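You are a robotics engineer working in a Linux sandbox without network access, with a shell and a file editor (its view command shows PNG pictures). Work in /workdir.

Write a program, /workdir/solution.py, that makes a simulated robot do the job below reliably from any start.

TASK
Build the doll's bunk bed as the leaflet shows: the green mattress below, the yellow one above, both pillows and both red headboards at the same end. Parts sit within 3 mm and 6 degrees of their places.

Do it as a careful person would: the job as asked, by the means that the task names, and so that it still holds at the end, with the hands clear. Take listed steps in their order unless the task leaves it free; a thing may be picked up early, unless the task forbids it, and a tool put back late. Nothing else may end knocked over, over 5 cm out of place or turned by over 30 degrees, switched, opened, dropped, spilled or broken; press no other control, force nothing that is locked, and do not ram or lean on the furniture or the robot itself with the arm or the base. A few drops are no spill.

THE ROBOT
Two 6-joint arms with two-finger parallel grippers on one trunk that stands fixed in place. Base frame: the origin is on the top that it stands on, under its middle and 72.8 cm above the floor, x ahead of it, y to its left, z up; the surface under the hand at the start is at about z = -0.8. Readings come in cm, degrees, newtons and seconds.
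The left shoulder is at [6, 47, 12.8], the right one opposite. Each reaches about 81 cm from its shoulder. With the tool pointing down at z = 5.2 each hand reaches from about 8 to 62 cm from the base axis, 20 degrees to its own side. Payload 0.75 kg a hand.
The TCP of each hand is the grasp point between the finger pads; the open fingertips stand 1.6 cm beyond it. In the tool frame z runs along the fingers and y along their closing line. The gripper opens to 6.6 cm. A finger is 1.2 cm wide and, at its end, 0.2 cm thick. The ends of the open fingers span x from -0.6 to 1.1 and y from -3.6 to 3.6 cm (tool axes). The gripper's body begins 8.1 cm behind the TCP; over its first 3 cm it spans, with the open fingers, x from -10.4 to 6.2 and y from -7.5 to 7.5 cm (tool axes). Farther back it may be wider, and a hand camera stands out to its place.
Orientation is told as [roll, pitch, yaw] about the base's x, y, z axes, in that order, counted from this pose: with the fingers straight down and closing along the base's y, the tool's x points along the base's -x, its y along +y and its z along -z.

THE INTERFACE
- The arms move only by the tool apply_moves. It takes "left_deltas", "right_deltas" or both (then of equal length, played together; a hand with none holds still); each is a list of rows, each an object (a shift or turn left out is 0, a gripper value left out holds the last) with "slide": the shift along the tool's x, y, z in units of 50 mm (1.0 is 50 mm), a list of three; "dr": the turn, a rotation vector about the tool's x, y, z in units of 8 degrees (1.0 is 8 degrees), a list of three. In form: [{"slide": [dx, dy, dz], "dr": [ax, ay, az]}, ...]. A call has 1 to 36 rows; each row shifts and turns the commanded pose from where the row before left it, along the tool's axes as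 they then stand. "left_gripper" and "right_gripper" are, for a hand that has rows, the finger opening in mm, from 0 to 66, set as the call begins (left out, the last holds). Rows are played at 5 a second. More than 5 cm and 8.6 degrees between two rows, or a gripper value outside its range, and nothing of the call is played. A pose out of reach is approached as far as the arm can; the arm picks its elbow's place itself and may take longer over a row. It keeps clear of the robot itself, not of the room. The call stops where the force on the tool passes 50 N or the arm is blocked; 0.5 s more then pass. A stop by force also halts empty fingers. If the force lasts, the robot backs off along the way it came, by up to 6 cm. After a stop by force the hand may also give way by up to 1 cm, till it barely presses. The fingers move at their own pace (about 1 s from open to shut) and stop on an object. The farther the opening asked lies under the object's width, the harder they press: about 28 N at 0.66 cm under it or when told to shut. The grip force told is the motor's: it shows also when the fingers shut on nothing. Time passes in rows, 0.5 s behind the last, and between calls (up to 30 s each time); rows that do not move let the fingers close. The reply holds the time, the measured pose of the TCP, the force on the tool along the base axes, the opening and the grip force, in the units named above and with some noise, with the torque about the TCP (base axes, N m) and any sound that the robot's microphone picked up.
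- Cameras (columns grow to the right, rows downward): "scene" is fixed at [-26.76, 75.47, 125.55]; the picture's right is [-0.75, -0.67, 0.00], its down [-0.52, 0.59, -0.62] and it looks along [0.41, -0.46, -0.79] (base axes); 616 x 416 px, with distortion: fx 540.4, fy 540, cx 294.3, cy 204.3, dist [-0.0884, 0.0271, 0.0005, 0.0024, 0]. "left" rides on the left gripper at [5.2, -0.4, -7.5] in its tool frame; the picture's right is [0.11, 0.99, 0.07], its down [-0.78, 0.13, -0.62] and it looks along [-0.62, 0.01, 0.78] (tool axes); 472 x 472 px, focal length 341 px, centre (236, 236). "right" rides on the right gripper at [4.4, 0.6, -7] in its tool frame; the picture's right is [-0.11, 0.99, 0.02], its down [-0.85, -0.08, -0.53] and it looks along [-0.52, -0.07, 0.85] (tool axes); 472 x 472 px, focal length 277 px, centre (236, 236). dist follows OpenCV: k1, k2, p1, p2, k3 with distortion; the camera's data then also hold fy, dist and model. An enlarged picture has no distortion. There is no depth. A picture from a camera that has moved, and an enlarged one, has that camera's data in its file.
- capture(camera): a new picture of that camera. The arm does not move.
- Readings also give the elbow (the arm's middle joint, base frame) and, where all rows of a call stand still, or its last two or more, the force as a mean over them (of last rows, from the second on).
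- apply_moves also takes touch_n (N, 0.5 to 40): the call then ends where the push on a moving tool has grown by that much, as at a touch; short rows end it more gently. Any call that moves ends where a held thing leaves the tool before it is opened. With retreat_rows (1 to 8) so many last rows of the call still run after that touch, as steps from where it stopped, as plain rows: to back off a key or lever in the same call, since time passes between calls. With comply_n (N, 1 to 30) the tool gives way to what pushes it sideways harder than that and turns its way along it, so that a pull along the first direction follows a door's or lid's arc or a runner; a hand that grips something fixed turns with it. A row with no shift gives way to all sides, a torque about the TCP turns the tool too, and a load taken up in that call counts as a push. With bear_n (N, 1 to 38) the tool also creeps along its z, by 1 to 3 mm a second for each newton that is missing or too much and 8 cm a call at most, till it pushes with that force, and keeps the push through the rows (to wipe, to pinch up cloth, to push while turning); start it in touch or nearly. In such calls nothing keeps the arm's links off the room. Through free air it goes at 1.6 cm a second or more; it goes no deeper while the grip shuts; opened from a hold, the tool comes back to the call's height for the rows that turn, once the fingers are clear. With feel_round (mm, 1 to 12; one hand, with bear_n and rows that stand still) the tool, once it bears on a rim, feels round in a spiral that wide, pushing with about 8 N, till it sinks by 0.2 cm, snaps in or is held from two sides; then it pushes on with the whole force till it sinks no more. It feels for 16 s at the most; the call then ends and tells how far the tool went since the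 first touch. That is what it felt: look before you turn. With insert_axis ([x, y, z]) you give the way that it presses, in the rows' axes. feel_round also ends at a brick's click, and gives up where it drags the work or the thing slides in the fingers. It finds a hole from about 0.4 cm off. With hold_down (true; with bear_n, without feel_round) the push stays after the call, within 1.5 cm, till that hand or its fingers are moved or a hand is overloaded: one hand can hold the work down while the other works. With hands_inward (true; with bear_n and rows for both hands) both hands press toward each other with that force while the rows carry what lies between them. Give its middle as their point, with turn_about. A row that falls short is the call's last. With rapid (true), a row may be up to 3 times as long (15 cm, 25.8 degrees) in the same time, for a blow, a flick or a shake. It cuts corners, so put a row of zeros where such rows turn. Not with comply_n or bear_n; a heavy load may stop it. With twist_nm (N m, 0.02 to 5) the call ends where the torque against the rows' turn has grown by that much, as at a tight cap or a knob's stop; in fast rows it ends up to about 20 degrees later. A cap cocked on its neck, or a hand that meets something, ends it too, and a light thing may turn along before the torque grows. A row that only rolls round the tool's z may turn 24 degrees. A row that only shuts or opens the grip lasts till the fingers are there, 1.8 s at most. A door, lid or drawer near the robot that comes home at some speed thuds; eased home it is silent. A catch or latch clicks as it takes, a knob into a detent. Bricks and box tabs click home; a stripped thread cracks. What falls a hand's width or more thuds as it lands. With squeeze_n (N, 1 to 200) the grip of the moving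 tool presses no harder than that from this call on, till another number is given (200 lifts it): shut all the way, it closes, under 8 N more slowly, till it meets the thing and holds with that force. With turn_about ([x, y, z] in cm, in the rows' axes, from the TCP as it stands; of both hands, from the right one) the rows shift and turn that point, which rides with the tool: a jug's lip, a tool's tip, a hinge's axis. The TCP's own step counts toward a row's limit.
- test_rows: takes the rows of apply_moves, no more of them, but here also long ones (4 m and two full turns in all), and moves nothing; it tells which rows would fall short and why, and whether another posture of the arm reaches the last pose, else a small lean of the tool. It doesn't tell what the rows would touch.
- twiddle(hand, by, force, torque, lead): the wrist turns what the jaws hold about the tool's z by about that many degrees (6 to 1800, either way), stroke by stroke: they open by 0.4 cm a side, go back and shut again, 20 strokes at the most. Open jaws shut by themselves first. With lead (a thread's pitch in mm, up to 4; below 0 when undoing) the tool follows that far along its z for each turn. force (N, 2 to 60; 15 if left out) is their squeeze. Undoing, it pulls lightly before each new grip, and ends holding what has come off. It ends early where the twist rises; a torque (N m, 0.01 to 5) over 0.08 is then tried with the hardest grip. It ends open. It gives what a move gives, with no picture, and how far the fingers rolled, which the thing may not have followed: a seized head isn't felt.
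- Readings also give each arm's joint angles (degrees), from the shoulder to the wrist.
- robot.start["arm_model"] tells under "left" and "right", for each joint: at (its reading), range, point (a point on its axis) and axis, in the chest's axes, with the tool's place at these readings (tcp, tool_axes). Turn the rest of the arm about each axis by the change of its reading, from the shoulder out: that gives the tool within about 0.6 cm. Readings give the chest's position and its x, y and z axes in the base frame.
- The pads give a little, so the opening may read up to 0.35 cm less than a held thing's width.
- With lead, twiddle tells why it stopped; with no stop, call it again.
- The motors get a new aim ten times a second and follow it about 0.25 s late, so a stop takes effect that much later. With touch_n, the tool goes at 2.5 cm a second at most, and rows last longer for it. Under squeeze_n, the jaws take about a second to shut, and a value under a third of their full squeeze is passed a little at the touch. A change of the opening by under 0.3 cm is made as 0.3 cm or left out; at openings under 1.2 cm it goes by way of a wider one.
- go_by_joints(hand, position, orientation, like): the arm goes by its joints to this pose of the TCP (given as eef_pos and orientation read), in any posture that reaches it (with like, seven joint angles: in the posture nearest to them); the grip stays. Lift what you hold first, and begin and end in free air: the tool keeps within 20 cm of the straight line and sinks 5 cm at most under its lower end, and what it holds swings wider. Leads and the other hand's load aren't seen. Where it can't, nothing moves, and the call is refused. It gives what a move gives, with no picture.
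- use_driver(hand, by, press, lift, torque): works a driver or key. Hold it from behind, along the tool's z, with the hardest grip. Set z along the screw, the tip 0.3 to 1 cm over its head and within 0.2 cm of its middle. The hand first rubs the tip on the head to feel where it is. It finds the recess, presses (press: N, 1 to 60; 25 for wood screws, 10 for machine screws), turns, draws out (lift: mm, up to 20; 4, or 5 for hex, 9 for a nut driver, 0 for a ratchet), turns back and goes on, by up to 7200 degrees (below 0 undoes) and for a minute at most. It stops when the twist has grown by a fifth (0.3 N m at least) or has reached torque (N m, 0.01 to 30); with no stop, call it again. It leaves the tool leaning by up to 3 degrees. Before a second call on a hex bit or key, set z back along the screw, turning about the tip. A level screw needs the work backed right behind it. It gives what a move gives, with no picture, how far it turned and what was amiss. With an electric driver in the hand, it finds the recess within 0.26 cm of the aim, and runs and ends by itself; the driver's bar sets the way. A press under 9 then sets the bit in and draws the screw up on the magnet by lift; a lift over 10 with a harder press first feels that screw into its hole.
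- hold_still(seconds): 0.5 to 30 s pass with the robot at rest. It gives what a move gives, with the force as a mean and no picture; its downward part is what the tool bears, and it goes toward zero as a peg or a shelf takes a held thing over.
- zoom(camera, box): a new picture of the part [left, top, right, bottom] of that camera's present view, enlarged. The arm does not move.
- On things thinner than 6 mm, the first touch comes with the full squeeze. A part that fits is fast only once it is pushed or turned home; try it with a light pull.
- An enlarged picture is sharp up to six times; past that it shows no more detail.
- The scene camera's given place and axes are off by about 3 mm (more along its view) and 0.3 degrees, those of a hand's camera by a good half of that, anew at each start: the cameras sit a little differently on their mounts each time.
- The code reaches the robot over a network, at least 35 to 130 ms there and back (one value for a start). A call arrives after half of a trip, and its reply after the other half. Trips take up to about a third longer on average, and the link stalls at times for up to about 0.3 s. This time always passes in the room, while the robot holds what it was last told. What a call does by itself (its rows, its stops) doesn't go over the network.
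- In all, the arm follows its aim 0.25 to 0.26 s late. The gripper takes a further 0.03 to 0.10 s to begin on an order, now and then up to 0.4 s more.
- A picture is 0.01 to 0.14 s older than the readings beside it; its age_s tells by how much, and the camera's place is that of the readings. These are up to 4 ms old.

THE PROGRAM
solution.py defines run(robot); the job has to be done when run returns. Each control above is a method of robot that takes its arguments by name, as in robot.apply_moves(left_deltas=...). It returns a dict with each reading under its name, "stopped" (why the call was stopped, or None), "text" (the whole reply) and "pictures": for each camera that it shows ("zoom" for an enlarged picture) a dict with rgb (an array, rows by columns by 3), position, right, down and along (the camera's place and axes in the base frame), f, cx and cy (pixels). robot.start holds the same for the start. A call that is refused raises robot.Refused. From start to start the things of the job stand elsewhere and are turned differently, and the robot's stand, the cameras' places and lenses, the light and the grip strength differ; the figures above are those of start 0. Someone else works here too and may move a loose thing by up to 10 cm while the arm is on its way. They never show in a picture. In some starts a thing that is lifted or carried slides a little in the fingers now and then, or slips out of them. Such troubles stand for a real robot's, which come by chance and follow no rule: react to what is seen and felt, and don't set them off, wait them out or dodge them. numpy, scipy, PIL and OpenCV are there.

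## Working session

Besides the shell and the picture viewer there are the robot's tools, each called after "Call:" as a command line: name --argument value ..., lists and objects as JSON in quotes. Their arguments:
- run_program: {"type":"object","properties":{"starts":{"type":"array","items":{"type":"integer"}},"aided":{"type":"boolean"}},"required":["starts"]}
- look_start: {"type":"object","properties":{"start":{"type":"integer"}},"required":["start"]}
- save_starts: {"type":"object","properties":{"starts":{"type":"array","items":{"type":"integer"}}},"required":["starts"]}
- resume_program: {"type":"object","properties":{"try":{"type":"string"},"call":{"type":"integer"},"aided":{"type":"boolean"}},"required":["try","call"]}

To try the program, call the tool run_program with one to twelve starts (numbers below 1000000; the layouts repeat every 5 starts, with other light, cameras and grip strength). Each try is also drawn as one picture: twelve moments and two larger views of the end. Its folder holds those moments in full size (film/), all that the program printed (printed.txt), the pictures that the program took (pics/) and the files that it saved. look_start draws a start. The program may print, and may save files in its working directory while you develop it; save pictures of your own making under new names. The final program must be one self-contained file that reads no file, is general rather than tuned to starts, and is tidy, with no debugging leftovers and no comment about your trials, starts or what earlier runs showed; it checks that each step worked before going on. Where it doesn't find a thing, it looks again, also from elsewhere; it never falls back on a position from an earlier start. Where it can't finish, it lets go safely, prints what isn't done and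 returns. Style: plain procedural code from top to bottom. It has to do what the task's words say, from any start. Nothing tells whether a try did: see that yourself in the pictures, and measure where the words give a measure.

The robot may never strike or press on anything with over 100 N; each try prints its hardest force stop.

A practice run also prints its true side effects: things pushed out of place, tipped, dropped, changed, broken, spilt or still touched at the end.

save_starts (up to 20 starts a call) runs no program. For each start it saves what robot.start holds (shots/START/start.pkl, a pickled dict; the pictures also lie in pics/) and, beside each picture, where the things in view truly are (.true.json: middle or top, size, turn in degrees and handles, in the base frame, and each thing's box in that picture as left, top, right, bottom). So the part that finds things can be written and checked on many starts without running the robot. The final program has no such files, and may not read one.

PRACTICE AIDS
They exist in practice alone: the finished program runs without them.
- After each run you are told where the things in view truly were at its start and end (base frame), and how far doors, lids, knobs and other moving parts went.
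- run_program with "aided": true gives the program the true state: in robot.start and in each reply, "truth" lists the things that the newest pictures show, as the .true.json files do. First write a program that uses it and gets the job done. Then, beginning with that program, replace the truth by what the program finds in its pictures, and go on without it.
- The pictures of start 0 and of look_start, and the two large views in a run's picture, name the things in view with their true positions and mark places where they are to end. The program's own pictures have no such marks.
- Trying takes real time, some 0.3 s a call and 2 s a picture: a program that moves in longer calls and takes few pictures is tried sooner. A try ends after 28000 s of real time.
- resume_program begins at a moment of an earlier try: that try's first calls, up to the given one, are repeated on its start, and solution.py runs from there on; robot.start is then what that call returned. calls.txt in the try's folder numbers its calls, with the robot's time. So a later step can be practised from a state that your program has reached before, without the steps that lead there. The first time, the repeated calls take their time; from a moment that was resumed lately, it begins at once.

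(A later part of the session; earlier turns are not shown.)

View /workdir/pics/m.png

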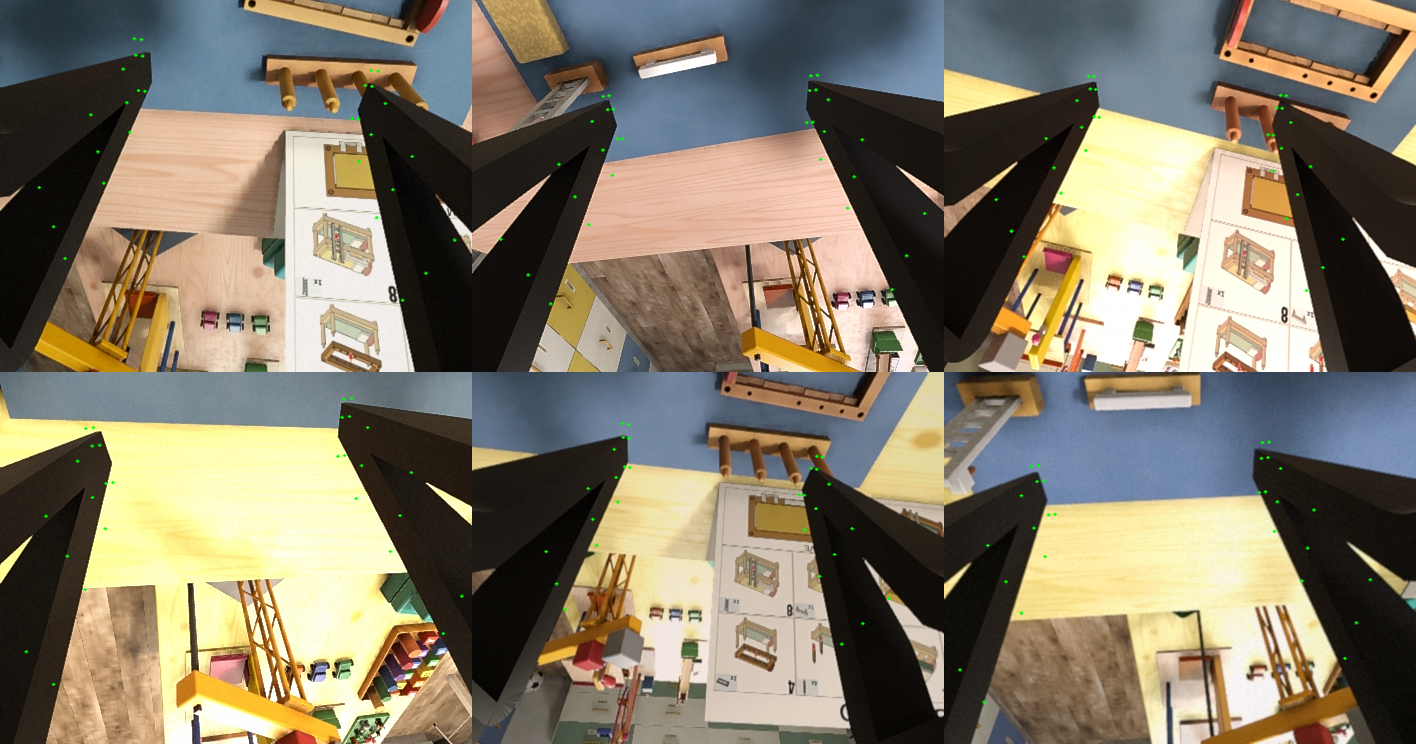

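```bash
cd /workdir; ls; ls dev runs; cat dev/v0.py; cat dev/kin.py
```

```text
dev
pics
runs
shots
solution.py
start0
dev:
ba.py
cal.pkl
cal1.py
cal2.pkl
cal2.py
cal3.pkl
col1.py
fr1.py
fr2.py
fr3.py
fr4.py
fr5.py
geo1.py
geo2.py
geo3.py
geo4.py
kin.py
lib0.py
mont.py
mounts.py
plot.py
v0.py
views.pkl
views2.pkl

runs:
002_start1
003_start1
004_start2
004_start3
004_start5
005_start2
005_start8
006_start2
007_start2
008_start10
008_start12
008_start9
import numpy as np, cv2, pickle
from scipy.spatial.transform import Rotation as Rot
R0=np.diag([-1.,1.,-1.])
def ori(rpy): return Rot.from_euler('xyz',rpy,degrees=True).as_matrix()@R0
def pose(R=np.eye(3),p=(0,0,0)):
    T=np.eye(4);T[:3,:3]=R;T[:3,3]=p;return T
def rz(a): return Rot.from_euler('z',a,degrees=True).as_matrix()
inv=np.linalg.inv
def app(T,P): return np.asarray(P)@T[:3,:3].T+T[:3,3]
def unit(v): return v/np.maximum(np.linalg.norm(v,axis=-1,keepdims=True),1e-12)
def campose(p):
    R=np.column_stack([p['right'],p['down'],p['along']]);u,_,vt=np.linalg.svd(R);return pose(u@vt,p['position'])
def prep(p):
    rgb=p['rgb'].astype(np.float32)
    b=cv2.GaussianBlur(rgb,(0,0),0.9)
    y=b.mean(2)
    return dict(rgb=p['rgb'],T=campose(p),f=p['f'],cx=p['cx']-.5,cy=p['cy']-.5,tone=np.dstack([y,(b[...,0]-b[...,2])*.8,(b[...,1]-y)*1.6]))
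def proj(pic,P):
    c=app(inv(pic['T']),P);return c[...,:2]/np.maximum(c[...,2:],1e-3)*pic['f']+[pic['cx'],pic['cy']]
def ray(pic,uv):
    uv=np.asarray(uv,float);return np.concatenate([(uv-[pic['cx'],pic['cy']])/pic['f'],np.ones(uv.shape[:-1]+(1,))],-1)@pic['T'][:3,:3].T
def onplane(pic,uv,z):
    d=ray(pic,uv);o=pic['T'][:3,3];return o+d*((z-o[2])/d[...,2:])
def make(boxes=(),rods=(),holes=(),step=.25,counts=None):
    """boxes: x0,x1,y0,y1,z0,z1,r"""
    boxes=np.array(boxes,float).reshape(-1,7);C=[];D=[];A=[];B=[];RR=[];I=[];cn=[]
    for i,b in enumerate(boxes):
        lo,hi,r=b[0:6:2],b[1:6:2],b[6]
        for k in range(3):
            a,c=(k+1)%3,(k+2)%3
            n=int((hi[k]-lo[k]-2*r-.1)/step) if counts is None else counts[0][len(cn)]
            cn.append(n)
            if n<1: continue
            for sa in(-1,1):
                for sc in(-1,1):
                    P=np.zeros((n,3));P[:,k]=(lo[k]+hi[k])/2+(np.arange(n)-(n-1)/2)*step
                    P[:,a]=hi[a]-r if sa>0 else lo[a]+r;P[:,c]=hi[c]-r if sc>0 else lo[c]+r
                    C.append(P);D.append(np.tile(np.eye(3)[k],(n,1)));A.append(np.tile(np.eye(3)[a]*sa,(n,1)));B.append(np.tile(np.eye(3)[c]*sc,(n,1)));RR.append(np.full(n,r));I.append(np.full(n,i))
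    if len(C):
        C,D,A,B,RR,I=map(np.concatenate,(C,D,A,B,RR,I))
        P=C+(A+B)*RR[:,None]
        ins=((P[:,None]>boxes[None,:,0:6:2]-.03)&(P[:,None]<boxes[None,:,1:6:2]+.03)).all(2);ins[np.arange(len(P)),I]=False
        k=~ins.any(1) if counts is None else counts[1]
        E=[x[k] for x in(C,D,A,B,RR)]
    else: E=[np.zeros((0,3))]*4+[np.zeros(0)];k=None
    return dict(boxes=boxes,rods=np.array(rods,float).reshape(-1,5),holes=np.array(holes,float).reshape(-1,4),edges=E,counts=(cn,k))
def hidden(m,eye,P,pad=0.):
    d=eye-P;out=np.zeros(len(P),bool);L=np.linalg.norm(d,axis=1)
    if len(m['boxes']):
        b=m['boxes'];sh=b[:,6:]*.6+.01-pad
        with np.errstate(divide='ignore',invalid='ignore'):
            t0=((b[:,0:6:2]+sh)[None]-P[:,None])/d[:,None];t1=((b[:,1:6:2]-sh)[None]-P[:,None])/d[:,None]
        a=np.minimum(t0,t1).max(2);c=np.maximum(t0,t1).min(2)
        out|=((c>a)&(c>0)&(a<1)).any(1)
    for x,y,r,z0,z1 in m['rods']:
        o=P[:,:2]-[x,y];A=(d[:,:2]**2).sum(1)+1e-12;B=(o*d[:,:2]).sum(1);Cc=(o*o).sum(1)-(r-.02+pad)**2
        q=B*B-A*Cc;s=np.sqrt(np.maximum(q,0));ta=(z0+.01-pad-P[:,2])/d[:,2];tb=(z1-.01+pad-P[:,2])/d[:,2]
        a=np.maximum((-B-s)/A,np.minimum(ta,tb));c=np.minimum((-B+s)/A,np.maximum(ta,tb))
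        out|=(q>0)&(c>a)&(c>0)&(a<1)
    return out
def outline(m,eye):
    C,D,A,B,r=m['edges'];v=unit(eye-C);fa=(A*v).sum(1);fb=(B*v).sum(1)
    n=unit(np.cross(D,v));n*=np.sign((n*(A+B)).sum(1))[:,None]
    crease=(fa>0)&(fb>0)
    n[crease]=unit(A+B)[crease]
    ok=np.where(crease,np.minimum(fa,fb)>.12,np.maximum(fa,fb)>0)
    P=[C+n*r[:,None]];DD=[D];OK=[ok];K=[crease.astype(int)]
    a=np.arange(16)*np.pi/8;ring=np.c_[np.cos(a),np.sin(a),0*a];tang=np.c_[-np.sin(a),np.cos(a),0*a]
    for x,y,z,rr in m['holes']:
        P.append([x,y,z]+ring*rr);DD.append(tang);OK.append(np.full(16,unit(eye-[x,y,z])[2]>.25));K.append(np.full(16,2))
    for x,y,rr,z0,z1 in m['rods']:
        e=eye[:2]-[x,y];dist=np.linalg.norm(e);az=np.arctan2(e[1],e[0]);h=np.arccos(min(1,rr/dist))
        zs=np.linspace(z0+.15,z1-.15,24 if z1-z0>3 else 5)
        for s in(-1,1):
            P.append(np.c_[0*zs+x+rr*np.cos(az+s*h),0*zs+y+rr*np.sin(az+s*h),zs]);DD.append(np.tile([0,0,1.],(len(zs),1)));OK.append(np.ones(len(zs),bool));K.append(np.zeros(len(zs),int))
        if rr>.45:
            for z in(z0,z1):
                P.append([x,y,z]+ring*rr);DD.append(tang);OK.append(np.ones(16,bool));K.append(np.ones(16,int))
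    P,DD,OK,K=map(np.concatenate,(P,DD,OK,K))
    return P,DD,OK,K
def search(pic,W,Dw,L,nc=3,thr=2.0):
    uv=proj(pic,W);t=unit(proj(pic,W+Dw*.01)-uv);n=np.c_[-t[:,1],t[:,0]]
    s=np.arange(-L-1,L+2,dtype=np.float32)
    prof=0
    for o in(-1.5,0,1.5):
        g=(uv[:,None]+n[:,None]*s[None,:,None]+t[:,None]*o).astype(np.float32)
        prof=prof+cv2.remap(pic['tone'],g[...,0],g[...,1],cv2.INTER_LINEAR,borderMode=cv2.BORDER_REPLICATE)/3
    G=np.linalg.norm(prof[:,2:]-prof[:,:-2],axis=2)/2
    mid=G[:,1:-1];pk=np.where((mid>=G[:,:-2])&(mid>G[:,2:])&(mid>thr),mid,0)
    idx=np.argsort(-pk,1)[:,:nc];r=np.arange(len(W))[:,None]
    a,b,c=G[r,idx],G[r,idx+1],G[r,idx+2]
    off=idx+1-L+np.clip(.5*(a-c)/np.minimum(a-2*b+c,-1e-6),-.5,.5)
    return uv,n,off,pk[r,idx]
def inview(pic,W,mg=3):
    uv=proj(pic,W);H,Wd=pic['rgb'].shape[:2]
    ok=(uv[:,0]>mg)&(uv[:,1]>mg)&(uv[:,0]<Wd-1-mg)&(uv[:,1]<H-1-mg)
    if 'mask' in pic:
        u=np.clip(uv,0,[Wd-1,H-1]).astype(int);ok&=~pic['mask'][u[:,1],u[:,0]]
    return ok
def fit(m,T0,pics,sig=(2,2,2,5,5,5),reach=(.8,.5,.3,.15,.1,.1)):
    """T may carry a scale in its rotation block."""
    T=T0.copy();prior=1/np.r_[sig[:3],np.radians(sig[3:])]**2
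    for rc in reach:
        obs=[]
        for pic in pics:
            eye=app(inv(T),pic['T'][:3,3]);P,D,ok,K=outline(m,eye)
            ok=ok&inview(pic,app(T,P));ok[ok]=~hidden(m,eye,P[ok])
            if ok.sum()<3: continue
            W=app(T,P[ok]);px=pic['f']/np.median(app(inv(pic['T']),W)[:,2]);L=int(max(4,rc*px))
            obs.append((pic,P[ok],L,np.flatnonzero(ok))+search(pic,W,D[ok]@T[:3,:3].T,L))
        for it,fr in enumerate((.6,.45,.3,.2)):
            H=np.diag(prior);g=prior*np.r_[T0[:3,3]-T[:3,3],Rot.from_matrix(T0[:3,:3]@inv(T[:3,:3])).as_rotvec()];res=[];det=[]
            for pic,P,L,ids,uv,n,off,st in obs:
                W=app(T,P);c=app(inv(pic['T']),W);r=off-((proj(pic,W)-uv)*n).sum(1)[:,None];sg=max(.8,L*fr)
                w=np.minimum(st/8,1)*np.sqrt(st/(st[:,:1]+1e-9))*np.exp(-.5*(r/sg)**2);j=w.argmax(1);i=np.arange(len(j));w=w[i,j];r=r[i,j]
                gw=(np.c_[n,-(n*c[:,:2]).sum(1)/c[:,2]]*(pic['f']/c[:,2:]))@pic['T'][:3,:3].T
                J=np.c_[gw,np.cross(W-T[:3,3],gw)];ww=w/sg**2*.3
                H=H+(J*ww[:,None]).T@J;g=g+J.T@(ww*r);res.append(np.where(st[i,j]>0,r,99));det.append((pic,ids,uv+n*off[i,j][:,None],n,w))
            x=np.linalg.solve(H,g);T=pose(Rot.from_rotvec(x[3:]).as_matrix()@T[:3,:3],T[:3,3]+x[:3])
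    res=np.concatenate(res) if res else np.array([99.]);good=np.abs(res)<1.2
    return T,dict(frac=good.mean(),n=len(res),rms=np.sqrt(np.mean(res[good]**2)) if good.any() else 9,H=H,det=det)
def draw(pic,items,k=2):
    im=cv2.resize(pic['rgb'],None,fx=k,fy=k,interpolation=cv2.INTER_CUBIC).copy()
    for m,T in items:
        eye=app(inv(T),pic['T'][:3,3]);P,D,ok,K=outline(m,eye);ok=ok&inview(pic,app(T,P));ok[ok]=~hidden(m,eye,P[ok])
        for (u,v),kk in zip(proj(pic,app(T,P[ok])),K[ok]):
            cv2.circle(im,(int(((u+.5)*k-.5)*16),int(((v+.5)*k-.5)*16)),14,[(0,255,0),(0,255,255),(255,0,255)][kk],-1,cv2.LINE_AA,4)
    return im
def truth_pose(t,s):
    return pose(rz(t['yaw'])*s,[t['centre'][0],t['centre'][1],t['foot_top_z'][0]])
from v0 import *
UP,FO,HA=30.594,30.0,19.98
SH={'left':np.array([6,47,12.8]),'right':np.array([6,-47,12.8])}
def rx(a): c,s=np.cos(a),np.sin(a);return np.array([[1,0,0],[0,c,-s],[0,s,c]])
def ry(a): c,s=np.cos(a),np.sin(a);return np.array([[c,0,s],[0,1,0],[-s,0,c]])
def rzz(a): c,s=np.cos(a),np.sin(a);return np.array([[c,-s,0],[s,c,0],[0,0,1]])
FL=ry(np.pi/2)
def fk(h,q,dl=(0,0,0),full=False):
    q=np.radians(q);A=rzz(q[0])@ry(q[1]);e=SH[h]+A[:,0]*(UP+dl[0]);B=A@ry(q[2]);w=e+B[:,0]*(FO+dl[1]);C=B@rx(q[3]);D=C@ry(q[4])@rx(q[5])
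    T=pose(D@FL,w+D[:,0]*(HA+dl[2]))
    if full: return T,np.array([SH[h],SH[h],e,w,w,w]),np.array([[0,0,1],A[:,1],A[:,1],B[:,0],C[:,1],D[:,0]])
    return T
def ik(h,T):
    w=T[:3,3]-HA*T[:3,2]-SH[h];d=np.linalg.norm(w);q0=np.arctan2(w[1],w[0])
    q2=np.arccos(np.clip((d*d-UP**2-FO**2)/(2*UP*FO),-1,1));q1=-np.arcsin(w[2]/d)-np.arctan2(FO*np.sin(q2),UP+FO*np.cos(q2))
    M=(rzz(q0)@ry(q1+q2)).T@T[:3,:3]@FL.T
    return np.degrees([q0,q1,q2,np.arctan2(M[1,0],-M[2,0]),np.arccos(M[0,0]),np.arctan2(M[0,1],M[0,2])])
def grav(h,q):
    T,P,A=fk(h,q,full=True);ms=[(.8,(P[1]+P[2])/2,1),(.7,(P[2]+P[3])/2,2),(.9,P[3]+T[:3,2]*9,5)]
    return np.array([sum(m*A[i]@np.cross(c-P[i],[0,0,-.098]) for m,c,j in ms if j>=i) for i in range(6)])
```

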